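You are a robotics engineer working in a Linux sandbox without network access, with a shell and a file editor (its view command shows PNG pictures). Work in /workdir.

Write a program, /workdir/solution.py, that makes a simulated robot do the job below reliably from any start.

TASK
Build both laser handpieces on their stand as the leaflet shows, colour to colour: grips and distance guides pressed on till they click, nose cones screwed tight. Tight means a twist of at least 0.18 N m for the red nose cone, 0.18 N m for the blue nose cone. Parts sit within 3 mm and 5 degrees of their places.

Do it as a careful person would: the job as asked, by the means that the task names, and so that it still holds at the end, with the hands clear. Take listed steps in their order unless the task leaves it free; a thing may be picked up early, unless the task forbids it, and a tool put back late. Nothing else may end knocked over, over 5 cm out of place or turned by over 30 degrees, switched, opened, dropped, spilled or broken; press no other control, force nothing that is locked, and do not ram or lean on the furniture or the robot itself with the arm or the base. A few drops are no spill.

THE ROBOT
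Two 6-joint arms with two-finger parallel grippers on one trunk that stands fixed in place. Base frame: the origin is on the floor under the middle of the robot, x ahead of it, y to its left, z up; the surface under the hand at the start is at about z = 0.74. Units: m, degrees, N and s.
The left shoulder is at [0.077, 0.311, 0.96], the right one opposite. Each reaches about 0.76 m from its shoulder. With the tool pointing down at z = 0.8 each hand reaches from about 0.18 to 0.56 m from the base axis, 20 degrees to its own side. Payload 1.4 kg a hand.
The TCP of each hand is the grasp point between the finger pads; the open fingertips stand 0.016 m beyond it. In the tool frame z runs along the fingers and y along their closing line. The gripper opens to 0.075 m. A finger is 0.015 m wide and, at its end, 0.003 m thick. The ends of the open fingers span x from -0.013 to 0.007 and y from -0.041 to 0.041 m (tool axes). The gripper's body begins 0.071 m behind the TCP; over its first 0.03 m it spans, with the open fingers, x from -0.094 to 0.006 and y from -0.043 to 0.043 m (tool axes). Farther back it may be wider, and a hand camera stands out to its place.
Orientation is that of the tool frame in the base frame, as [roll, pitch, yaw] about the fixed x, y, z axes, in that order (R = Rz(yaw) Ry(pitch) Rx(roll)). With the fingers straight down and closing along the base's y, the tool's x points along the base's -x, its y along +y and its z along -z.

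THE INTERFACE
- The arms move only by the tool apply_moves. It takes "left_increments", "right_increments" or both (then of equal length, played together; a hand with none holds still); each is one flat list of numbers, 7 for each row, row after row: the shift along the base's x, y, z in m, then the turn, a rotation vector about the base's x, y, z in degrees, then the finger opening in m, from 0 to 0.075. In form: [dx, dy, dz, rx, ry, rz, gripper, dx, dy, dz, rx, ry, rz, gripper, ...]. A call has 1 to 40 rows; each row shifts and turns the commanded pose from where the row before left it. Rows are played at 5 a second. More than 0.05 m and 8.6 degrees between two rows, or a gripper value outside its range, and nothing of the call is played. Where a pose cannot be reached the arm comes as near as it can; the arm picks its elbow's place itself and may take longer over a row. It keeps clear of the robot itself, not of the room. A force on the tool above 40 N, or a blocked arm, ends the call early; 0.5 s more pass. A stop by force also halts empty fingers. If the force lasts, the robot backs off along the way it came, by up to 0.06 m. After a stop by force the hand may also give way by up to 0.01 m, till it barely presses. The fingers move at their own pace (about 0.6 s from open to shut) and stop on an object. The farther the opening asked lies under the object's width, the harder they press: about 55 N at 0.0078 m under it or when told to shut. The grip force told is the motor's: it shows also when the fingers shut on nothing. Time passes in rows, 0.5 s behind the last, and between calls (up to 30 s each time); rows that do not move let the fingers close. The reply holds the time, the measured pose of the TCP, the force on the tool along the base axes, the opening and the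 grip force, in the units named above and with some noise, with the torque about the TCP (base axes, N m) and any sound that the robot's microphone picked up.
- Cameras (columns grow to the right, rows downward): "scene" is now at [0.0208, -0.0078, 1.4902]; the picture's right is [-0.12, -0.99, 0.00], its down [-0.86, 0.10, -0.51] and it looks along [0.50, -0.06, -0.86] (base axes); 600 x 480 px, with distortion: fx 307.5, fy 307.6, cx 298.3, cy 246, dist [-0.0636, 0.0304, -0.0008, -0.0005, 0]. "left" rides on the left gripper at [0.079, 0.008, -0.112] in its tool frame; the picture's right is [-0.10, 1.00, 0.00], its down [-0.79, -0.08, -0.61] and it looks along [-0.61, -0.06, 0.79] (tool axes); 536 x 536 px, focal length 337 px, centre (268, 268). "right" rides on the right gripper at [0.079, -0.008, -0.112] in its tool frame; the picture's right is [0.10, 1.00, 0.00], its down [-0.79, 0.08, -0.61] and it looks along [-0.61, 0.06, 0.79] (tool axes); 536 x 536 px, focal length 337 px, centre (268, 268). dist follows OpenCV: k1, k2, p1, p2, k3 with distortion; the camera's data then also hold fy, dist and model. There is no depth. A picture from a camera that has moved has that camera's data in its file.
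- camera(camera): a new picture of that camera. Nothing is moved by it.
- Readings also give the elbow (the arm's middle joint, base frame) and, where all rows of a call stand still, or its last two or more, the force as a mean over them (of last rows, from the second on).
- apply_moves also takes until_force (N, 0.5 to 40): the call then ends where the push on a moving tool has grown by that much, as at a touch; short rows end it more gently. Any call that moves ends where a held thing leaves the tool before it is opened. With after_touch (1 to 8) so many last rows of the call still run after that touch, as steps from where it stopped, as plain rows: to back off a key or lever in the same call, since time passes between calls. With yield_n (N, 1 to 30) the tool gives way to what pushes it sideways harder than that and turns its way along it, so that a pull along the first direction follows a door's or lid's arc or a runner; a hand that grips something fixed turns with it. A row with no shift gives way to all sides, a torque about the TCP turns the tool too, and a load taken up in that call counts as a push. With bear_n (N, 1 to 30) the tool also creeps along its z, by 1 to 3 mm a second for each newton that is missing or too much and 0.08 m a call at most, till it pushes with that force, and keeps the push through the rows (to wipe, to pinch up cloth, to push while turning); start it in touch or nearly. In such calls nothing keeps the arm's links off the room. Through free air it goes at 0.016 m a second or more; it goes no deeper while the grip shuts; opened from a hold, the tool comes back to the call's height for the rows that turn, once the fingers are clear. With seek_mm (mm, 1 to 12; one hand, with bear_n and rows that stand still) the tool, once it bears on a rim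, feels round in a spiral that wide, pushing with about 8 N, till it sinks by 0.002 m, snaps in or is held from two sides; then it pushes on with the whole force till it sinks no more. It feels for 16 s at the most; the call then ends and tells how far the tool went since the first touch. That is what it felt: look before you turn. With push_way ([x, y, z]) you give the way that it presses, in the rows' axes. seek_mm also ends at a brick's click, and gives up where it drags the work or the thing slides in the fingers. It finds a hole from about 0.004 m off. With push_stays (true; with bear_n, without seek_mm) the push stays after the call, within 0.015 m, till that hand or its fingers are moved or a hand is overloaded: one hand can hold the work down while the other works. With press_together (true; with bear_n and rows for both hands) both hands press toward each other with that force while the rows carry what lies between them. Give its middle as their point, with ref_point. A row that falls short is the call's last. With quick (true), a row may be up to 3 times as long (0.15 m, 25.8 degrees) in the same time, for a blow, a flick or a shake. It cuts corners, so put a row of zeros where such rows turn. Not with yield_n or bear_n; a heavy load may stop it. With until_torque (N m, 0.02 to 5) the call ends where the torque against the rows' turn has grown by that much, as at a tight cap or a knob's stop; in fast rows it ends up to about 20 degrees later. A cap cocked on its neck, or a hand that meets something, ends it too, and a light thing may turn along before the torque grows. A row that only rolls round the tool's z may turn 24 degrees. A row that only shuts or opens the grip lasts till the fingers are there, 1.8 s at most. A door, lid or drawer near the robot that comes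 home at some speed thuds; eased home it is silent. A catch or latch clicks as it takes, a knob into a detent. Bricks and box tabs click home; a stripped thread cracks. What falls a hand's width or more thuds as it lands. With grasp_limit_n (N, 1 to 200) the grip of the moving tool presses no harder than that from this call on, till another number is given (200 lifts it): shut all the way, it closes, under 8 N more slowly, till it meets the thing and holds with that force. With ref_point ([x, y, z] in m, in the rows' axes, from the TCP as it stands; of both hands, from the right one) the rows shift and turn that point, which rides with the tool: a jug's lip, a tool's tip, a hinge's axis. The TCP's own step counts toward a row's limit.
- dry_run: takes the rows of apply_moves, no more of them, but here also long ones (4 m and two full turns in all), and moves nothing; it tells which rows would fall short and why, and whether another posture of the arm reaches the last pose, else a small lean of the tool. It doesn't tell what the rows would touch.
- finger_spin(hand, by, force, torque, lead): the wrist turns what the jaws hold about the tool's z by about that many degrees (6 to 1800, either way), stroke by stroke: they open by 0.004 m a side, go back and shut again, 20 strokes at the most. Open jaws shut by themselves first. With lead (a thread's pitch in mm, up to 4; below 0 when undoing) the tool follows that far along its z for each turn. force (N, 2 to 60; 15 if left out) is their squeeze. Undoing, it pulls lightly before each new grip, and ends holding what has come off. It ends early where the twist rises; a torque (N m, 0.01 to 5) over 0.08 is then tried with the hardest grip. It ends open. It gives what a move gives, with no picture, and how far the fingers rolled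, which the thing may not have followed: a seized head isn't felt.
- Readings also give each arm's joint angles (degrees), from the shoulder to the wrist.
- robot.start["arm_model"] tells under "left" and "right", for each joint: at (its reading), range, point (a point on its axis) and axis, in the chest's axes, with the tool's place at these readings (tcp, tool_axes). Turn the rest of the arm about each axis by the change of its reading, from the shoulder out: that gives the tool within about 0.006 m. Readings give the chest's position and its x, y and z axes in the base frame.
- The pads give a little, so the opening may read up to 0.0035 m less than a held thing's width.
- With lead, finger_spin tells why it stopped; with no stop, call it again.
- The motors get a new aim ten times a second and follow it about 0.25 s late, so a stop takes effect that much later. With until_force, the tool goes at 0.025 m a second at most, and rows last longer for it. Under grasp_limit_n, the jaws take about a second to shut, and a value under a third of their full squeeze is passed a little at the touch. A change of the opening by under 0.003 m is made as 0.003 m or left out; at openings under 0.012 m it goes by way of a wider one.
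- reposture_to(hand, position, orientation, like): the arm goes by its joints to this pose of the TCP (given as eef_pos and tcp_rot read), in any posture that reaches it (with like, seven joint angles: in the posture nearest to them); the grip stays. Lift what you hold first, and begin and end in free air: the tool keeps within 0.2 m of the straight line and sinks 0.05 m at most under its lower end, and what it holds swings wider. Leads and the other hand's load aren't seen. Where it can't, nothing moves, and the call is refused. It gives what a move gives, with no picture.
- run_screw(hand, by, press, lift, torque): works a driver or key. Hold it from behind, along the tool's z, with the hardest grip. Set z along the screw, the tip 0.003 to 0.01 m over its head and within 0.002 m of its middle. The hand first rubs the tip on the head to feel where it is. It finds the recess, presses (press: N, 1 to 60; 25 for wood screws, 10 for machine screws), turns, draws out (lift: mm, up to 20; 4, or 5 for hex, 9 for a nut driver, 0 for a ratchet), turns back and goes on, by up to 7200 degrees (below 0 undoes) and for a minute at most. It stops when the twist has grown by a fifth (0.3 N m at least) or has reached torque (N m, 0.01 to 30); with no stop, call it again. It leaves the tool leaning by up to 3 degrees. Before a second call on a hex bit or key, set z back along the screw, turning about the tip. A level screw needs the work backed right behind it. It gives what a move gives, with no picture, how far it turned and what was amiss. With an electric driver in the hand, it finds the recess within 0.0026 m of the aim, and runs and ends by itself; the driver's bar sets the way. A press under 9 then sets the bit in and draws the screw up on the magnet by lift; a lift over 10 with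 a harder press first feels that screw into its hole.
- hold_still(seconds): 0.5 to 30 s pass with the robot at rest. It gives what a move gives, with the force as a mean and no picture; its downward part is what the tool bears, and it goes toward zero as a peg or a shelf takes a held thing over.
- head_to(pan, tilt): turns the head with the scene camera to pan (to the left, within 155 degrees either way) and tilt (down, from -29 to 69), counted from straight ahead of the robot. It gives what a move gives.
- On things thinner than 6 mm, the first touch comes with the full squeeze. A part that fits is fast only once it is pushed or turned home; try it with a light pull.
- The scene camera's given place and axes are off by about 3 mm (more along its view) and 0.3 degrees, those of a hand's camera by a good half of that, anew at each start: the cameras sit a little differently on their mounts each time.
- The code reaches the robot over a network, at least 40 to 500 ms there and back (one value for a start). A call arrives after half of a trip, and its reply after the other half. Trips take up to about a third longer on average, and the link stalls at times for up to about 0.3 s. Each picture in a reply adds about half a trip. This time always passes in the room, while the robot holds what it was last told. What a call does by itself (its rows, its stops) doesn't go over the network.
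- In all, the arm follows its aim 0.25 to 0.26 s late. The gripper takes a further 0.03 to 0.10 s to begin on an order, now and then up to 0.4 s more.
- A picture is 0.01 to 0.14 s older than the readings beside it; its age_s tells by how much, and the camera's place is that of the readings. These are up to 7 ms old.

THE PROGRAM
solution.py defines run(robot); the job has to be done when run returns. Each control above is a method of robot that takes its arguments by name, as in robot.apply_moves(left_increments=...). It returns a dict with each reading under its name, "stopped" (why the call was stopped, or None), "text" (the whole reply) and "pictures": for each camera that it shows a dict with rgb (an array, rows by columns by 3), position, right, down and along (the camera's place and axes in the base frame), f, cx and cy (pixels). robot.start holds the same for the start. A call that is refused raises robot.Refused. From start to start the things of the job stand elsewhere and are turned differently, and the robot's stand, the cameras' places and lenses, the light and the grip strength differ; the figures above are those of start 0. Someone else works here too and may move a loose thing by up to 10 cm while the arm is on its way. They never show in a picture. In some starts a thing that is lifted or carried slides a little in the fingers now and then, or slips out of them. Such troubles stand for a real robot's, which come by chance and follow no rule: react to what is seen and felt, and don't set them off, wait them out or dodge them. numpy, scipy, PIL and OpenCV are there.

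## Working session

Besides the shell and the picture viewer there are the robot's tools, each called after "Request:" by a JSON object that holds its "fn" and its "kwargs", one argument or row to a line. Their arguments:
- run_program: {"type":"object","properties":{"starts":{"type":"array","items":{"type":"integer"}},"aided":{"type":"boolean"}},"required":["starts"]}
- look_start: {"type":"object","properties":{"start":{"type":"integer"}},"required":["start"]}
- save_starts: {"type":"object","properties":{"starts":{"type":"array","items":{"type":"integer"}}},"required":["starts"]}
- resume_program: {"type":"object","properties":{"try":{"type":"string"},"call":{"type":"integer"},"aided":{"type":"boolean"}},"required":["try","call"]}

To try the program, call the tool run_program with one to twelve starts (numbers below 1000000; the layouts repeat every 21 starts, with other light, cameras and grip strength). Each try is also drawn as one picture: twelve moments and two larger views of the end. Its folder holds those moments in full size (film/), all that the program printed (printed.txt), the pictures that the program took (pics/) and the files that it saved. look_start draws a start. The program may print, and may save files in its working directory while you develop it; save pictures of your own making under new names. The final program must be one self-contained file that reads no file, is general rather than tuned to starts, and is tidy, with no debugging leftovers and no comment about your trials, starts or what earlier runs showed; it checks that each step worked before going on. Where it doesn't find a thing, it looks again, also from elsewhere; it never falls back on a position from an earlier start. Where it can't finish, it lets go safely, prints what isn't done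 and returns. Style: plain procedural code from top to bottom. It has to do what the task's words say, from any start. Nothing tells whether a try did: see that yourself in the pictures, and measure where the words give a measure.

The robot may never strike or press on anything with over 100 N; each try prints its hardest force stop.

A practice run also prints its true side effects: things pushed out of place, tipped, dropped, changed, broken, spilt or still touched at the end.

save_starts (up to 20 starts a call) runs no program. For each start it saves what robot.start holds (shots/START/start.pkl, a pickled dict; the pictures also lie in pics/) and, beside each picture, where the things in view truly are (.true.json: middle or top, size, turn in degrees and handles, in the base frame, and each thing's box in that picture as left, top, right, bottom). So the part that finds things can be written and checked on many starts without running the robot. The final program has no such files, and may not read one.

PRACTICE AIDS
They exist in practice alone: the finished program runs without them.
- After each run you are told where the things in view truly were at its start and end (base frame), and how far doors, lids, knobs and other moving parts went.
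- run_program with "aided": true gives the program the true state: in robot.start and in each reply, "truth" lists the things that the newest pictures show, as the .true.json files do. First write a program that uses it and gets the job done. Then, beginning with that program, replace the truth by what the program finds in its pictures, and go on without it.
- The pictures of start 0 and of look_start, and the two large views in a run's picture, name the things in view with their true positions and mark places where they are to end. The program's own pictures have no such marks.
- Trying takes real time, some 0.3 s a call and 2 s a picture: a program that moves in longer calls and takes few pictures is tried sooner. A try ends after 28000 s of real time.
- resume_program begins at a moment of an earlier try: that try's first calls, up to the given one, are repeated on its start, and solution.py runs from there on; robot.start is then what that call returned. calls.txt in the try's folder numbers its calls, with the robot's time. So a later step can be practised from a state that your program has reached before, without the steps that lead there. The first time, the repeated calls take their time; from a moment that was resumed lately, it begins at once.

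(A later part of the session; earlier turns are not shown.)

```bash
cd /workdir && ls -la . src dev runs | head -100 && cat src/a_base.py
```

```text
.:
total 76
drwxr-xr-x  8 agent agent  4096 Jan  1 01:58 .
drwxr-xr-x 22 root  root   4096 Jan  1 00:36 ..
drwxr-xr-x  3 agent agent  4096 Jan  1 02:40 dev
drwxr-xr-x  2 agent agent  4096 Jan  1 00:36 pics
drwxr-xr-x 29 agent agent  4096 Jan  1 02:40 runs
drwxr-xr-x 32 agent agent  4096 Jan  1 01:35 shots
-rw-r--r--  1 agent agent 42654 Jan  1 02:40 solution.py
drwxr-xr-x  2 agent agent  4096 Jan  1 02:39 src
drwxr-xr-x  3 agent agent  4096 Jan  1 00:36 start0

dev:
total 2276
drwxr-xr-x 3 agent agent    4096 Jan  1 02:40 .
drwxr-xr-x 8 agent agent    4096 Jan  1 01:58 ..
-rw-r--r-- 1 agent agent 2269737 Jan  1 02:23 anchor.pkl
-rw-r--r-- 1 agent agent    2322 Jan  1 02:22 anchor.py
-rw-r--r-- 1 agent agent    6378 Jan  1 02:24 anchor2.py
-rw-r--r-- 1 agent agent    4566 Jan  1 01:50 ba.py
-rw-r--r-- 1 agent agent     351 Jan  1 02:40 build.py
drwxr-xr-x 2 agent agent    4096 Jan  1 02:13 cal
-rw-r--r-- 1 agent agent    2167 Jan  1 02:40 exp.py
-rw-r--r-- 1 agent agent    1999 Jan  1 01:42 kin.py
-rw-r--r-- 1 agent agent    2837 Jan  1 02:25 lib.py
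-rw-r--r-- 1 agent agent    1043 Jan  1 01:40 mont.py
-rw-r--r-- 1 agent agent    3429 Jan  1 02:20 refine.py

runs:
total 116
drwxr-xr-x 29 agent agent 4096 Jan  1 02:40 .
drwxr-xr-x  8 agent agent 4096 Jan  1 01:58 ..
drwxr-xr-x  3 agent agent 4096 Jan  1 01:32 002_start1
drwxr-xr-x  4 agent agent 4096 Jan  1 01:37 004_start0
drwxr-xr-x  4 agent agent 4096 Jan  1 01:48 005_start0
drwxr-xr-x  4 agent agent 4096 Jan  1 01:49 005_start21
drwxr-xr-x  4 agent agent 4096 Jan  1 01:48 005_start42
drwxr-xr-x  4 agent agent 4096 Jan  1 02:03 006_start0
drwxr-xr-x  4 agent agent 4096 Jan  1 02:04 006_start2
drwxr-xr-x  4 agent agent 4096 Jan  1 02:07 007_start0
drwxr-xr-x  4 agent agent 4096 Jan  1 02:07 007_start2
drwxr-xr-x  4 agent agent 4096 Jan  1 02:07 007_start7
drwxr-xr-x  4 agent agent 4096 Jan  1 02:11 008_start1
drwxr-xr-x  4 agent agent 4096 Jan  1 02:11 008_start11
drwxr-xr-x  4 agent agent 4096 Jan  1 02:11 008_start12
drwxr-xr-x  4 agent agent 4096 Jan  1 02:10 008_start14
drwxr-xr-x  4 agent agent 4096 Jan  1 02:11 008_start16
drwxr-xr-x  4 agent agent 4096 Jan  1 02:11 008_start19
drwxr-xr-x  4 agent agent 4096 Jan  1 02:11 008_start3
drwxr-xr-x  4 agent agent 4096 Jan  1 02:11 008_start5
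drwxr-xr-x  4 agent agent 4096 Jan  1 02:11 008_start6
drwxr-xr-x  4 agent agent 4096 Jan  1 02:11 008_start9
drwxr-xr-x  4 agent agent 4096 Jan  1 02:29 009_start0
drwxr-xr-x  4 agent agent 4096 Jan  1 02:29 009_start3
drwxr-xr-x  4 agent agent 4096 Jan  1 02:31 010_start3
drwxr-xr-x  4 agent agent 4096 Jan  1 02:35 011_start0
drwxr-xr-x  4 agent agent 4096 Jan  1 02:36 011_start3
drwxr-xr-x  4 agent agent 4096 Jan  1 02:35 011_start6
drwxr-xr-x  4 agent agent 4096 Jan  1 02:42 012_start6

src:
total 56
drwxr-xr-x 2 agent agent  4096 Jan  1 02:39 .
drwxr-xr-x 8 agent agent  4096 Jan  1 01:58 ..
-rw-r--r-- 1 agent agent 13749 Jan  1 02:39 a_base.py
-rw-r--r-- 1 agent agent  3950 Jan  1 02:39 b_move.py
-rw-r--r-- 1 agent agent 11343 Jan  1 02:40 c_see.py
-rw-r--r-- 1 agent agent  5053 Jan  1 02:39 d_plan.py
-rw-r--r-- 1 agent agent  4370 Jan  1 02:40 e_work.py
import itertools
from types import SimpleNamespace as Record

import cv2
import numpy as np
from scipy.spatial.transform import Rotation

HANDS = ("left", "right")
SIDE = {"left": 1, "right": -1}
OTHER = {"left": "right", "right": "left"}
UP = np.array([0.0, 0.0, 1.0])
MM = 0.001
OPEN = 0.075
JOINTS = [0, 1, 3, 4, 5, 6]                                # the third reading is a dummy


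# ---------------------------------------------------------------- geometry

def unit(v):
    return v / np.linalg.norm(v, axis=-1, keepdims=True)


def turn(vector):
    """Rotation matrix of a rotation vector (radians)."""
    return cv2.Rodrigues(np.asarray(vector, float))[0]


def turn_of(matrix):
    return Rotation.from_matrix(matrix).as_rotvec()


def tool_axes(yaw, pitch):
    """Fingers that close level, head for `yaw` and are raised by `pitch` from straight down (degrees)."""
    return turn(np.radians(yaw) * UP) @ turn([0, -np.radians(pitch), 0]) @ np.diag([-1.0, 1.0, -1.0])


def heading(v):
    return np.degrees(np.arctan2(v[1], v[0]))


def level(yaw):
    return np.array([np.cos(np.radians(yaw)), np.sin(np.radians(yaw)), 0.0])


# ---------------------------------------------------------------- arm model

PLAY = np.radians([0.15, 0.0, 0.0, 0.0, 0.06, 0.04])       # gear play of the joints that gravity does not load
STICK = np.radians([0.38, 0.55, 0.50, 0.55, 0.45, 0.35])   # how far a motor stays behind its command
SAG = np.radians([0.0, 0.025, 0.07, 0.21, 0.6, 0.0])       # bend per N m of weight
DROOP = np.radians([0.0, 0.52, 0.43, 0.35, 0.0, -0.23])    # bend under the arm's usual weight
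STIFFNESS = np.array([80.0, 80.0, 80.0, 20.0, 20.0, 20.0])  # N m per radian between command and motor
LINK_KG = np.array([1.47, 0.98, 0.47, 0.4, 0.7])


def make_arm(start, hand):
    model = start["arm_model"][hand]
    chest = np.array(start["chest position"])
    arm = Record(hand=hand, at=np.radians(model["at"])[JOINTS], range=np.radians(model["range"])[JOINTS],
                 points=np.array(model["point"])[JOINTS] + chest, axes=unit(np.array(model["axis"])[JOINTS]),
                 tcp=np.array(model["tcp"]) + chest,
                 tool=Rotation.from_matrix(np.array(model["tool_axes"]).T).as_matrix(),
                 offset=np.zeros(6), base=np.zeros(6), mount=np.zeros(6),
                 play=np.zeros(6), way=np.ones(6), grip=OPEN, width=OPEN, held=None)
    arm.q = arm.command = read_joints(arm, start)
    arm.home = np.radians([0, 40, 100, 30, 90, 0])
    position, axes = forward(arm, arm.q)[:2]
    picture = start["pictures"][hand]
    arm.eye = axes.T @ (picture["position"] - position)
    arm.eye_axes = axes.T @ picture_axes(picture)
    return arm


def picture_axes(picture):
    return Rotation.from_matrix(np.array([picture["right"], picture["down"], picture["along"]]).T).as_matrix()


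def forward(arm, q):
    """Tool position and axes, Jacobian and joint points at the joint angles q."""
    rotation, shift, points, axes = np.eye(3), np.zeros(3), [], []
    for point, axis, angle in zip(arm.points, arm.axes, q - arm.at):
        points.append(rotation @ point + shift)
        axes.append(rotation @ axis)
        step = turn(axes[-1] * angle)
        rotation, shift = step @ rotation, step @ (shift - points[-1]) + points[-1]
    position, points, axes = rotation @ arm.tcp + shift, np.array(points), np.array(axes)
    return position, rotation @ arm.tool, np.vstack([np.cross(axes, position - points).T, axes.T]), points


def inverse(arm, position, axes, q):
    """Joint angles near q for a tool pose, and how far they miss it."""
    weight = np.array([1, 1, 1, 0.2, 0.2, 0.2])
    for _ in range(40):
        p, r, jacobian, _ = forward(arm, q)
        miss = weight * np.r_[position - p, turn_of(axes @ r.T)]
        if np.linalg.norm(miss) < 1e-6:
            break
        jacobian = weight[:, None] * jacobian
        step = np.linalg.solve(jacobian.T @ jacobian + 1e-5 * np.eye(6), jacobian.T @ miss)
        q = q + step * min(1, 0.3 / np.abs(step).max())
    return q, np.linalg.norm(miss)


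def read_joints(arm, reply):
    """Motor angles from the rounded joint and pose readings together."""
    q = np.radians(reply[arm.hand + "_joint angles"])[JOINTS]
    axes = Rotation.from_euler("xyz", reply[arm.hand + "_tcp_rot"], degrees=True).as_matrix()
    p, r, jacobian, _ = forward(arm, q)
    weight = np.array([10, 10, 10, 1, 1, 1])
    miss = weight * np.r_[reply[arm.hand + "_eef_pos"] - p, turn_of(axes @ r.T)]
    jacobian = weight[:, None] * jacobian
    return q + np.linalg.solve(jacobian.T @ jacobian + np.eye(6), jacobian.T @ miss)


def bend(arm, q):
    """What the links truly stand at beyond the motor angles q: zero offsets and sag."""
    position, _, jacobian, points = forward(arm, q)
    masses = np.array([(points[1] + points[2]) / 2, (points[2] + points[3]) / 2, (points[3] + points[4]) / 2,
                       points[5], (points[5] + position) / 2])
    torque = [jacobian[3:, j] @ np.cross(LINK_KG[max(j - 1, 0):] @ (masses[max(j - 1, 0):] - points[j]), -9.81 * UP)
              for j in range(6)]
    return arm.offset + DROOP + SAG * (np.array(torque) - [0, 7.4, 5.8, 0.8, 0, 0])


def seat(arm):
    """How the arm's foot truly sits: a rotation and a shift from the model's frame into the room."""
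    rotation = turn(arm.base[3:] + np.radians([0, -0.8, 0]))
    return rotation, arm.points[0] - rotation @ arm.points[0] + arm.base[:3] + [3 * MM, 0, 1.5 * MM]


def true_pose(arm, q, play):
    position, axes, jacobian, _ = forward(arm, q + bend(arm, q) + play)
    rotation, shift = seat(arm)
    return rotation @ position + shift, rotation @ axes, jacobian


def tool_pose(arm):
    """Where the tool truly is."""
    return true_pose(arm, arm.q, arm.play)[:2]


def motors_for(arm, position, axes, q=None):
    """Motor angles that truly bring the tool to a pose, and the least room (degrees) left to a joint's end."""
    rotation, shift = seat(arm)
    q, miss = inverse(arm, rotation.T @ (position - shift), rotation.T @ axes, arm.q if q is None else q)
    q = q - bend(arm, q - arm.offset - DROOP)
    room = np.degrees(np.minimum(q - arm.range[:, 0], arm.range[:, 1] - q)).min()
    return q, (room if miss < 1e-4 else -90.0)


def place_view(arm, view, extra=0.0):
    """Sets the true place and axes of a hand camera's view from the motor angles that it was taken at."""
    view.tool, view.tool_axes, view.jacobian = true_pose(arm, view.q, view.play + extra)
    view.eye = view.tool + view.tool_axes @ (arm.eye + arm.mount[:3])
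    view.axes = view.tool_axes @ turn(arm.mount[3:]) @ arm.eye_axes


def make_view(arm, picture):
    view = Record(hand=arm.hand, rgb=picture["rgb"], f=picture["f"], play=arm.play.copy(), grip=arm.width,
                  centre=np.array([picture["cx"], picture["cy"]]) - 0.5)
    axes = picture_axes(picture) @ arm.eye_axes.T
    view.q = inverse(arm, picture["position"] - axes @ arm.eye, axes, arm.q)[0]
    place_view(arm, view)
    return view


def project(view, points):
    local = (points - view.eye) @ view.axes
    return view.centre + view.f * local[..., :2] / np.maximum(local[..., 2:], 0.01)


def camera_rays(view, pixels):
    pixels = np.asarray(pixels, float)
    return unit(np.concatenate([(pixels - view.centre) / view.f, np.ones(pixels.shape[:-1] + (1,))], -1))


# ---------------------------------------------------------------- calibration

FINGER = [[(7.5, 0, 16), (-3, 0, 16), (7.5, 3, 16), (-3, 3, 16), (8.5, 4, 0), (-40, 0, -26), (10, 0, -26), (10, 12, -26)],
          [(-40, 0, -26), (10, 0, -26), (10, 12, -26), (-62, 0, -43), (13, 0, -62), (13, 24, -56), (13, 24, -66), (-62, 24, -60)],
          [(-62, 0, -43), (-92, 0, -50), (-92, 0, -66), (13, 0, -62), (13, 24, -66), (-92, 24, -60)]]
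FINGERTIP = np.array([6.0, 38.6, 12.8]) * MM
BODY = [(x, y, z) for x in (-94, 8) for y in (-43, 43) for z in (-64, -92)]


def hand_mask(view):
    """The pixels that the view's own hand covers."""
    mask = np.zeros(view.rgb.shape[:2], np.uint8)
    pieces = [BODY] + [(np.array(piece) + [0, view.grip / 2 / MM, 0]) * [1, side, 1] for piece in FINGER for side in (1, -1)]
    for piece in pieces:
        pixels = project(view, view.tool + MM * np.array(piece) @ view.tool_axes.T)
        cv2.fillConvexPoly(mask, cv2.convexHull(np.int32(np.round(pixels))), 1)
    return cv2.dilate(mask, np.ones((3, 3), np.uint8)) > 0


def find_fingertips(views):
    """The rays (camera axes) to the ends of the two open fingers, from their outline against many backgrounds."""
    view, rays = views[0], []
    grey = np.percentile([cv2.cvtColor(v.rgb, cv2.COLOR_RGB2GRAY) for v in views], 80, axis=0).astype(np.float32)
    for side in (1, -1):
        guess = project(view, view.tool + view.tool_axes @ (FINGERTIP * [1, side, 1]))
        grid = guess + np.stack(np.meshgrid(np.arange(-24, 24, 0.2), np.arange(-16, 32, 0.2)), -1)
        patch = cv2.remap(grey, grid.astype(np.float32), None, cv2.INTER_LINEAR)
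        dark = np.uint8(patch < 0.6 * np.percentile(patch, 10) + 0.4 * np.percentile(patch, 75))
        _, labels, sizes, _ = cv2.connectedComponentsWithStats(cv2.morphologyEx(dark, cv2.MORPH_OPEN, np.ones((15, 15))))
        finger = grid[labels == 1 + sizes[1:, cv2.CC_STAT_AREA].argmax()]
        rays.append(camera_rays(view, finger[np.argsort(finger[:, 1])[:1500]].mean(0)))
    return np.array(rays)


def match_views(views):
    """Pairs of rays (camera axes) that show the same spot of the room in two views."""
    sift, found = cv2.SIFT_create(1200, contrastThreshold=0.02), []
    for view in views:
        free = cv2.erode(np.uint8(~hand_mask(view)), np.ones((11, 11), np.uint8))
        spots, marks = sift.detectAndCompute(cv2.cvtColor(view.rgb, cv2.COLOR_RGB2GRAY), free)
        found.append((camera_rays(view, np.reshape([s.pt for s in spots], (-1, 2))),
                      unit(np.sqrt(marks)) if spots else np.zeros((0, 128))))
    pairs = []
    for (i, (rays_i, marks_i)), (j, (rays_j, marks_j)) in itertools.combinations(enumerate(found), 2):
        if min(len(marks_i), len(marks_j)) < 10:
            continue
        distance = np.sqrt(np.maximum(2 - 2 * marks_i @ marks_j.T, 0))
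        best, two = distance.argmin(1), np.partition(distance, 1, axis=1)[:, :2]
        good = np.flatnonzero((two[:, 0] < 0.75 * two[:, 1]) & (distance.argmin(0)[best] == np.arange(len(best))))
        if len(good) >= 12:
            pairs += [np.r_[i, j, rays_i[k], rays_j[best[k]]] for k in good[np.argsort(two[good, 0])[:120]]]
    pairs = np.array(pairs).reshape(-1, 8)
    return pairs[:, 0].astype(int), pairs[:, 1].astype(int), pairs[:, 2:5], pairs[:, 5:]


def ray_miss(eye_a, a, eye_b, b):
    """The angles by which pairs of rays miss each other."""
    base = eye_b - eye_a
    return np.sum(base * np.cross(a, b), 1) / np.sqrt(np.sum(np.cross(base, a) ** 2 + np.cross(base, b) ** 2, 1) + 1e-9)


def calibrate(arms, views):
    """Finds the joints' zero offsets and the seats of arms and cameras at which all views agree.

    Returns for each view how many of its matches agree."""
    first, second, rays_a, rays_b = match_views(views)
    each = np.r_[np.radians([0.5, 0.35, 0.3, 2.2, 1.6, 1.6]), [2 * MM, 1.2 * MM, 2.5 * MM], np.radians([0.12] * 3),
                 [9 * MM, 2.5 * MM, 1.7 * MM], np.radians([0.12, 0.3, 0.01])]
    spread = np.r_[each, each, np.radians([0.03] * 6 * len(views))]
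    x = np.zeros(len(spread))
    normal, pull = np.diag(spread ** -2), np.zeros(len(x))
    for at, arm in zip((6, 24), arms.values()):
        tips = find_fingertips([view for view in views if view.hand == arm.hand]) @ arm.eye_axes.T
        for ray, way in zip(tips, FINGERTIP * [[1, 1, 1], [1, -1, 1]] - arm.eye):
            across = np.cross(ray, np.eye(3))
            slope = np.c_[across, across @ np.cross(way, np.eye(3))] / (0.1 * MM)
            normal[at:at + 6, at:at + 6] += slope.T @ slope
            pull[at:at + 6] += slope.T @ across @ way / (0.1 * MM)
    for tolerance in np.r_[np.geomspace(30, 0.6, 24), [0.6] * 6] / views[0].f:
        chain = np.zeros((len(views), 6, len(x)))
        for k, view in enumerate(views):
            arm, at, own = arms[view.hand], 18 * HANDS.index(view.hand), 36 + 6 * k
            arm.offset, arm.mount, arm.base = x[at:at + 18].copy().reshape(3, 6)
            place_view(arm, view, x[own:own + 6])
            moved = view.jacobian.copy()
            moved[:3] += np.cross(moved[3:].T, view.eye - view.tool).T
            chain[k, :, at:at + 6] = chain[k, :, own:own + 6] = moved
            chain[k, :3, at + 6:at + 9] = chain[k, 3:, at + 9:at + 12] = view.tool_axes
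            chain[k, :, at + 12:at + 18] = np.eye(6)
            chain[k, :3, at + 15:at + 18] = np.cross(np.eye(3), view.eye - arm.points[0]).T
        eyes, axes = np.array([v.eye for v in views]), np.array([v.axes for v in views])
        state = [eyes[first], np.einsum("nij,nj->ni", axes[first], rays_a),
                 eyes[second], np.einsum("nij,nj->ni", axes[second], rays_b)]
        miss, slopes = ray_miss(*state), []
        for slot, nudge in itertools.product(range(4), 1e-6 * np.eye(3)):
            nudged = list(state)
            nudged[slot] = state[slot] + (np.cross(nudge, state[slot]) if slot % 2 else nudge)
            slopes.append((ray_miss(*nudged) - miss) / 1e-6)
        jacobian = np.einsum("kn,nkx->nx", slopes[:6], chain[first]) + np.einsum("kn,nkx->nx", slopes[6:], chain[second])
        weighted = jacobian.T / (1 + (miss / tolerance) ** 2) ** 2 / tolerance ** 2
        x -= np.linalg.solve(weighted @ jacobian + normal, weighted @ miss + normal @ x - pull)
    agree = np.abs(miss) < 1.5 * tolerance
    return np.bincount(np.r_[first[agree], second[agree]], minlength=len(views))
```

```bash
cd /workdir && cat src/b_move.py src/c_see.py
```

```text
# ---------------------------------------------------------------- moving

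def take_in(job, reply):
    """Keeps the arms' state in step with a reply."""
    job.reply = reply
    for arm in job.arms.values():
        q = read_joints(arm, reply)
        arm.moved, arm.q = q - arm.q, q
        arm.width = reply[arm.hand + "_grip_width"]
        arm.play = np.clip(arm.play - arm.moved, -PLAY, PLAY)
    return reply


def send(job, arm, commands, pace=0.035, rest=0, **options):
    """Leads the motors' command through the given joint angles, by `pace` metres a row at most."""
    rows, (p0, r0) = [], forward(arm, arm.command)[:2]
    for command in commands:
        p1, r1 = forward(arm, command)[:2]
        shift, spin = p1 - p0, np.degrees(turn_of(r1 @ r0.T))
        count = int(max(np.linalg.norm(shift) / pace, np.linalg.norm(spin) / 7)) + 1
        rows += [np.r_[shift / count, spin / count, arm.grip]] * count
        p0, r0 = p1, r1
    rows += [np.r_[np.zeros(6), arm.grip]] * rest
    arm.command = commands[-1]
    for first in range(0, len(rows), 40):
        flat = [float(value) for row in rows[first:first + 40] for value in row]
        reply = take_in(job, job.robot.apply_moves(**{arm.hand + "_increments": flat}, **options))
        if reply["stopped"] or "out of reach" in reply["text"]:
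            arm.command = arm.q
            return False
    return True


def move(job, arm, position, axes, pace=0.035, rest=0):
    """One straight move of the tool through free air."""
    goal = motors_for(arm, position, axes)[0]
    far = np.abs(goal - arm.q) > np.radians(0.3)
    arm.way = np.where(far, np.sign(goal - arm.q), arm.way)
    return send(job, arm, [goal + arm.way * (STICK + PLAY)], pace, rest)


def nudge(job, arm, own, goal, axes, depth=1.0):
    """One small step that brings the point `own` (tool frame) toward `goal`.

    Friction makes a joint that turns back imprecise, so the step prefers joints that keep their way."""
    position, now, jacobian = true_pose(arm, arm.q, arm.play)
    jacobian[:3] += np.cross(jacobian[3:].T, now @ own).T
    weight = np.array([1, 1, depth, 0.05, 0.05, 0.015])
    miss, jacobian = weight * np.r_[goal - position - now @ own, turn_of(axes @ now.T)], weight[:, None] * jacobian
    options = []
    for free in itertools.product((0, 1), repeat=6):
        part = jacobian * free
        step = np.linalg.solve(part.T @ part + 2e-4 * np.eye(6), part.T @ miss)
        options.append((np.sum((part @ step - miss) ** 2) + MM ** 2 * np.sum(step * arm.way < 0), step))
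    step = min(options, key=lambda option: option[0])[1]
    back = step * arm.way < 0
    arm.way = np.where(back, -arm.way, arm.way)
    lead = (arm.command - arm.q) * arm.way
    extra = np.where(back, np.maximum(0.4 * STICK - lead, 0), 0) + (step != 0) * (PLAY + arm.play * arm.way)
    return send(job, arm, [arm.command + 0.85 * step + arm.way * extra], 0.01, rest=1)


def off_goal(arm, own, goal):
    position, axes = tool_pose(arm)
    return position + axes @ own - goal


def settle(job, arm, own, goal, axes, within, depth=1.0, tries=8):
    """Nudges till the point `own` stands at the goal. Tells whether it does."""
    for _ in range(tries):
        if np.linalg.norm(off_goal(arm, own, goal) * [1, 1, depth]) < within:
            return True
        nudge(job, arm, own, goal, axes, depth)
    return np.linalg.norm(off_goal(arm, own, goal) * [1, 1, depth]) < 2 * within


def lead_for(arm, q, own, force):
    """How far the command has to lead the soft joints so that the point `own` pushes with a force."""
    _, axes, jacobian, _ = forward(arm, q)
    return (jacobian[:3].T + np.cross(jacobian[3:].T, axes @ own)) @ force / STIFFNESS


def set_grip(job, arm, opening, **options):
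    arm.grip = opening
    return send(job, arm, [arm.command], rest=1, **options)


def look(job, arm):
    return prepare(make_view(arm, job.robot.camera(camera=arm.hand)["pictures"][arm.hand]))


# ---------------------------------------------------------------- the parts (sizes in mm)

def band(radius, heights, angles=(-50, 0, 50)):
    return [(radius, height, angle) for height in heights for angle in angles]


AROUND = tuple(range(0, 360, 30))
KINDS = {
    "ring": Record(radius=30, girth=20, height=26, tinted=band(25.5, [0], AROUND[:5] + AROUND[8:]),
                   plain=band(35, [0], AROUND) + band(15, [7], AROUND[::2]),
                   edges=[("round", 29.9, 0, "tint"), ("far", 19.5, 6.8), ("near", 20, 6.8), ("wall", 9.4, 9, 9.4, 23),
                          ("far", 8, 25.7), ("near", 8, 26.1)]),
    "grip": Record(radius=17.4, girth=17.5, height=97, tinted=band(17.4, [68, 75, 82]),
                   plain=band(17.4, [10, 35, 57], [0]) + band(23, [70, 80], [-90, 90]),
                   edges=[("wall", 17.35, 66, 17.35, 84, "tint"), ("wall", 17.3, 2, 17.3, 63), ("wall", 14.3, 87, 14.3, 96),
                          ("near", 17.4, 64.7, "tint"), ("near", 14.3, 85.4, "tint"), ("near", 17.4, 20), ("near", 17.4, 0)]),
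    "cone": Record(radius=19.5, girth=19.5, height=52, tinted=band(18.8, [22], [-60, -30, 0, 30, 60]),
                   plain=band(19.5, [11]) + band(17, [33]) + band(25, [22], [-90, 90]),
                   edges=[("near", 18.8, 18.6, "tint"), ("near", 18.8, 25.5, "tint"), ("wall", 19.3, 2, 19.3, 17),
                          ("wall", 18.25, 27, 15.5, 39), ("wall", 11.9, 42, 11.9, 50), ("far", 11.6, 51.3),
                          ("near", 15.2, 39.8), ("near", 19.4, 0)]),
    "focus": Record(radius=10.75, girth=11, height=25, tinted=band(10.75, [15, 21]),
                    plain=band(10.75, [4], [-30, 30]) + band(16, [14, 22], [-90, 90]),
                    edges=[("wall", 10.75, 1, 10.75, 24), ("near", 10.75, 11.5), ("near", 10.75, 0),
                           ("far", 10.3, 25, "tint"), ("round", 7.6, 24.6, "tint")]),
    "tip": Record(radius=8.75, girth=9, height=15, tinted=band(8.75, [3.5, 10.5]),
                  plain=band(14, [3, 11], [-90, 90]) + band(14, [0], [-30, 30]),
                  edges=[("wall", 8.72, 1, 8.72, 13), ("near", 8.75, 0), ("round", 6.3, 15.2)]),
    "guide": Record(radius=16, girth=16, height=54, tinted=band(16, [4, 11, 18], [-60, 0, 60]),
                    plain=band(21, [5, 17], [-90, 90]) + band(22, [0], [-30, 30]),
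                    edges=[("wall", 16, 1, 16, 21, "tint"), ("near", 16, 0, "tint"), ("far", 15, 25.4, "tint"),
                           ("round", 6.7, 25.5)])}


# ---------------------------------------------------------------- seeing

def prepare(view):
    """Adds the linear colours, the colour maps and the mask of the own hand to a view."""
    rgb = view.rgb.astype(np.float32)
    view.soft = cv2.GaussianBlur((rgb / 255) ** 2, (0, 0), 0.7)
    r, g, b = cv2.split(cv2.GaussianBlur(rgb, (0, 0), 0.7))
    view.tint = {"red": np.clip(((r - np.maximum(g, b)) / (r + 25) - 0.33) / 0.22, 0, 1),
                 "blue": np.clip(((b - np.maximum(r, 0.8 * g)) / (b + 25) - 0.2) / 0.2, 0, 1),
                 "gold": np.clip(((np.minimum(g, 0.9 * r) - b) / (g + 25) - 0.2) / 0.2, 0, 1)}
    view.hidden = hand_mask(view)
    return view


def sample(image, pixels):
    flat = pixels.reshape(-1, 2).astype(np.float32)
    padded = np.pad(flat, ((0, -len(flat) % 1024), (0, 0))).reshape(-1, 1024, 2)
    values = cv2.remap(image, padded, None, cv2.INTER_LINEAR, borderMode=cv2.BORDER_REPLICATE)
    return values.reshape((-1,) + image.shape[2:])[:len(flat)].reshape(pixels.shape[:-1] + image.shape[2:])


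def in_sight(view, pixels, border=3):
    height, width = view.hidden.shape
    x, y = np.round(pixels[..., 0]).astype(int), np.round(pixels[..., 1]).astype(int)
    inside = (x >= border) & (x < width - border) & (y >= border) & (y < height - border)
    return inside & ~view.hidden[np.clip(y, 0, height - 1), np.clip(x, 0, width - 1)]


def likeness(views, kind, colour, feet):
    """How well the colours in the views agree with an upright part at each of the feet (1 at best)."""
    r, h, angle = np.array(kind.tinted + kind.plain, float).T
    own = MM * np.c_[r * np.cos(np.radians(angle)), r * np.sin(np.radians(angle)), h]
    total, weights = np.zeros(len(feet)), np.full(len(feet), 0.3)
    for view in views:
        front = unit((view.eye - feet) * [1, 1, 0])
        pixels = project(view, feet[:, None] + own @ np.stack([front, np.cross(UP, front), UP + 0 * front], 1))
        seen = in_sight(view, pixels)
        weight = (seen.mean(1) > 0.8) * np.minimum(1, 0.3 / np.linalg.norm(view.eye - feet, axis=1)) ** 2
        tinted, plain = np.split(sample(view.tint[colour], pixels) * seen, [len(kind.tinted)], axis=1)
        total += weight * (tinted.mean(1) - 1.2 * np.sqrt(np.mean(plain ** 2, 1)))
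        weights += weight
    return total / weights


def box(*sides):
    """Offsets on a grid, given for x, y and z as (reach, step) in mm."""
    return MM * np.array(list(itertools.product(*(np.arange(-reach, reach + 0.01, step) for reach, step in sides))))


def search(views, kind, colour, floor, count=1):
    """The likeliest places of a part that stands on the table at about the height `floor`."""
    height, guesses = floor + MM * np.mean([h for _, h, _ in kind.tinted]), []
    for view in views:
        _, _, sizes, middles = cv2.connectedComponentsWithStats(np.uint8((view.tint[colour] > 0.5) & ~view.hidden))
        rays = camera_rays(view, middles[1:][sizes[1:, cv2.CC_STAT_AREA] > 25]) @ view.axes.T
        rays = rays[rays[:, 2] < -0.15]
        guesses += list(view.eye + rays * ((height - view.eye[2]) / rays[:, 2:]) + (floor - height) * UP)
    feet = (np.reshape(guesses, (-1, 1, 3)) + box((16, 8), (16, 8), (0, 1))).reshape(-1, 3)
    feet = np.unique(np.round(feet[(np.abs(feet[:, :2] - [0.5, 0]) < [0.28, 0.62]).all(1)] / 0.004), axis=0) * 0.004
    scores, found = likeness(views, kind, colour, feet), []
    while len(found) < count + 2 and len(feet):
        near = feet[scores.argmax()] + box((8, 2), (8, 2), (9, 3))
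        fine = likeness(views, kind, colour, near)
        top = fine >= fine.max() - 0.04
        found.append((fine.max(), near[top].mean(0)))
        apart = np.linalg.norm((feet - found[-1][1])[:, :2], axis=1) > 0.02
        feet, scores = feet[apart], scores[apart]
    return sorted(found, key=lambda item: -item[0])


def outline(edges, foot, axis, eye):
    """Points on the visible edges of a turned part, a second point outside each, and the edge that each belongs to."""
    rise = (eye - foot) @ axis
    far = np.linalg.norm(eye - foot - rise * axis)
    front = (eye - foot - rise * axis) / far
    across = np.cross(axis, front)
    rows = []
    for number, (form, *size) in enumerate(edges):
        if form == "wall":
            r0, h0, r1, h1 = np.array(size[:4]) * MM
            share = np.tile(np.linspace(0, 1, int((size[3] - size[1]) / 1.2) + 2), 2)
            r, h, slope = r0 + share * (r1 - r0), h0 + share * (h1 - h0), (r1 - r0) / (h1 - h0)
            angle = np.arccos(np.clip((r + slope * (rise - h)) / far, -1, 1)) * np.repeat([1, -1], len(share) // 2)
            along, outward = np.c_[slope + 0 * r, 1 + 0 * r, 0 * r], np.c_[1 + 0 * r, 0 * r]
        else:
            angle = np.radians({"near": np.linspace(-66, 66, 17), "far": np.linspace(105, 255, 17),
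                                "round": np.linspace(0, 360, 48, endpoint=False)}[form])
            r, h = size[0] * MM + 0 * angle, size[1] * MM + 0 * angle
            along = np.c_[0 * r, 0 * r, 1 + 0 * r]
        rows.append(np.c_[r, h, angle, along, number + 0 * r])
    r, h, angle, d_r, d_h, d_angle, number = np.concatenate(rows).T[..., None]
    out = np.cos(angle) * front + np.sin(angle) * across
    return foot + r * out + h * axis, d_r * out + d_h * axis + d_angle * np.cross(axis, out), number[:, 0].astype(int)


def edge_offsets(view, edges, colour, foot, axis, reach):
    """Looks across each predicted edge point for the edge in the picture.

    Returns the points, the picture normals, how far off the edge lies (pixels) and how clear it is (0 to 1)."""
    points, tangents, number = outline(edges, foot, axis, view.eye)
    pixels = project(view, points)
    normals = unit(project(view, points + 1e-4 * tangents) - pixels + 1e-12) @ np.array([[0, 1], [-1, 0]])
    steps = np.arange(-reach - 1.5, reach + 1.6, 0.5)
    line = pixels[:, None] + steps[:, None] * normals[:, None]
    colours, tint = sample(view.soft, line), sample(view.tint[colour], line)
    contrast = np.linalg.norm(colours[:, 2:] - colours[:, :-2], axis=2)[:, 1:-1]
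    light = np.linalg.norm(colours[:, 4:] + colours[:, :-4], axis=2) + 0.12
    tinted = np.array([edge[-1] == "tint" for edge in edges])[number]
    gate = np.where(tinted[:, None], np.abs(tint[:, 4:] - tint[:, :-4]), 1.0)
    peak = (contrast[:, 1:-1] >= contrast[:, 2:]) & (contrast[:, 1:-1] > contrast[:, :-2])
    clear = np.clip(contrast / light / 0.09, 0, 1) ** 2 * np.clip(gate / 0.4, 0, 1)
    score = peak * (clear * (contrast / light) ** 0.3 * np.exp(-0.5 * (steps[2:-2] / reach) ** 2))[:, 1:-1]
    best, each = score.argmax(1) + 1, np.arange(len(points))
    low, top, high = (contrast[each, best + k] for k in (-1, 0, 1))
    offset = steps[2:-2][best] + 0.25 * (high - low) / np.maximum(2 * top - low - high, 1e-9)
    seen = in_sight(view, line[:, [0, -1]]).all(1) & ((points - view.eye) @ view.axes[:, 2] > 0.03)
    found = score.max(1) > 0
    return points[seen], normals[seen], np.where(found, offset, 0)[seen], (found * clear[each, best])[seen], number[seen]


def leeway(across, up, lean=0.0):
    """The ways (shift and turn) in which an upright part may be off a first guess: mm and degrees."""
    return np.diag(np.r_[MM * across, MM * across, MM * up, np.radians([lean, lean, 0])])


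def fit_part(views, edges, colour, foot, axis=UP, ways=leeway(5, 5), reach=5.0):
    """Fits a turned part's foot point and axis to the edges in the views. Each of the `ways` is one standard deviation."""
    x, first_foot, first_axis = np.zeros(len(ways)), foot, axis
    for window in [reach, reach, max(reach * 0.6, 2), max(reach * 0.6, 2), 2.0, 2.0, 1.5, 1.5]:
        normal, pull, support, count = np.eye(len(ways)), -x, 0.0, 0
        for view in views:
            if np.abs(project(view, foot + np.outer([0, 0.03, 0.08], axis)) - view.centre).max(1).min() > 300:
                continue
            points, normals, offsets, clear, _ = edge_offsets(view, edges, colour, foot, axis, window)
            if len(points) < 8:
                continue
            shift = np.stack([np.sum((project(view, points + 1e-5 * d) - project(view, points)) * normals, 1) / 1e-5
                              for d in np.eye(3)], 1)
            jacobian = np.c_[shift, np.cross(points - foot, shift)] @ ways.T
            weight = clear / (1 + (offsets / (0.4 * window)) ** 2)
            normal += (jacobian.T * weight) @ jacobian
            pull += (jacobian.T * weight) @ offsets
            support, count = support + np.sum(clear * (np.abs(offsets) < 1)), count + len(points)
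        x = x + np.linalg.solve(normal, pull)
        foot, axis = first_foot + x @ ways[:, :3], turn(x @ ways[:, 3:]) @ first_axis
    return Record(foot=foot, axis=axis, share=support / max(count, 1), support=support,
                  doubt=ways.T @ np.linalg.inv(normal) @ ways)
```

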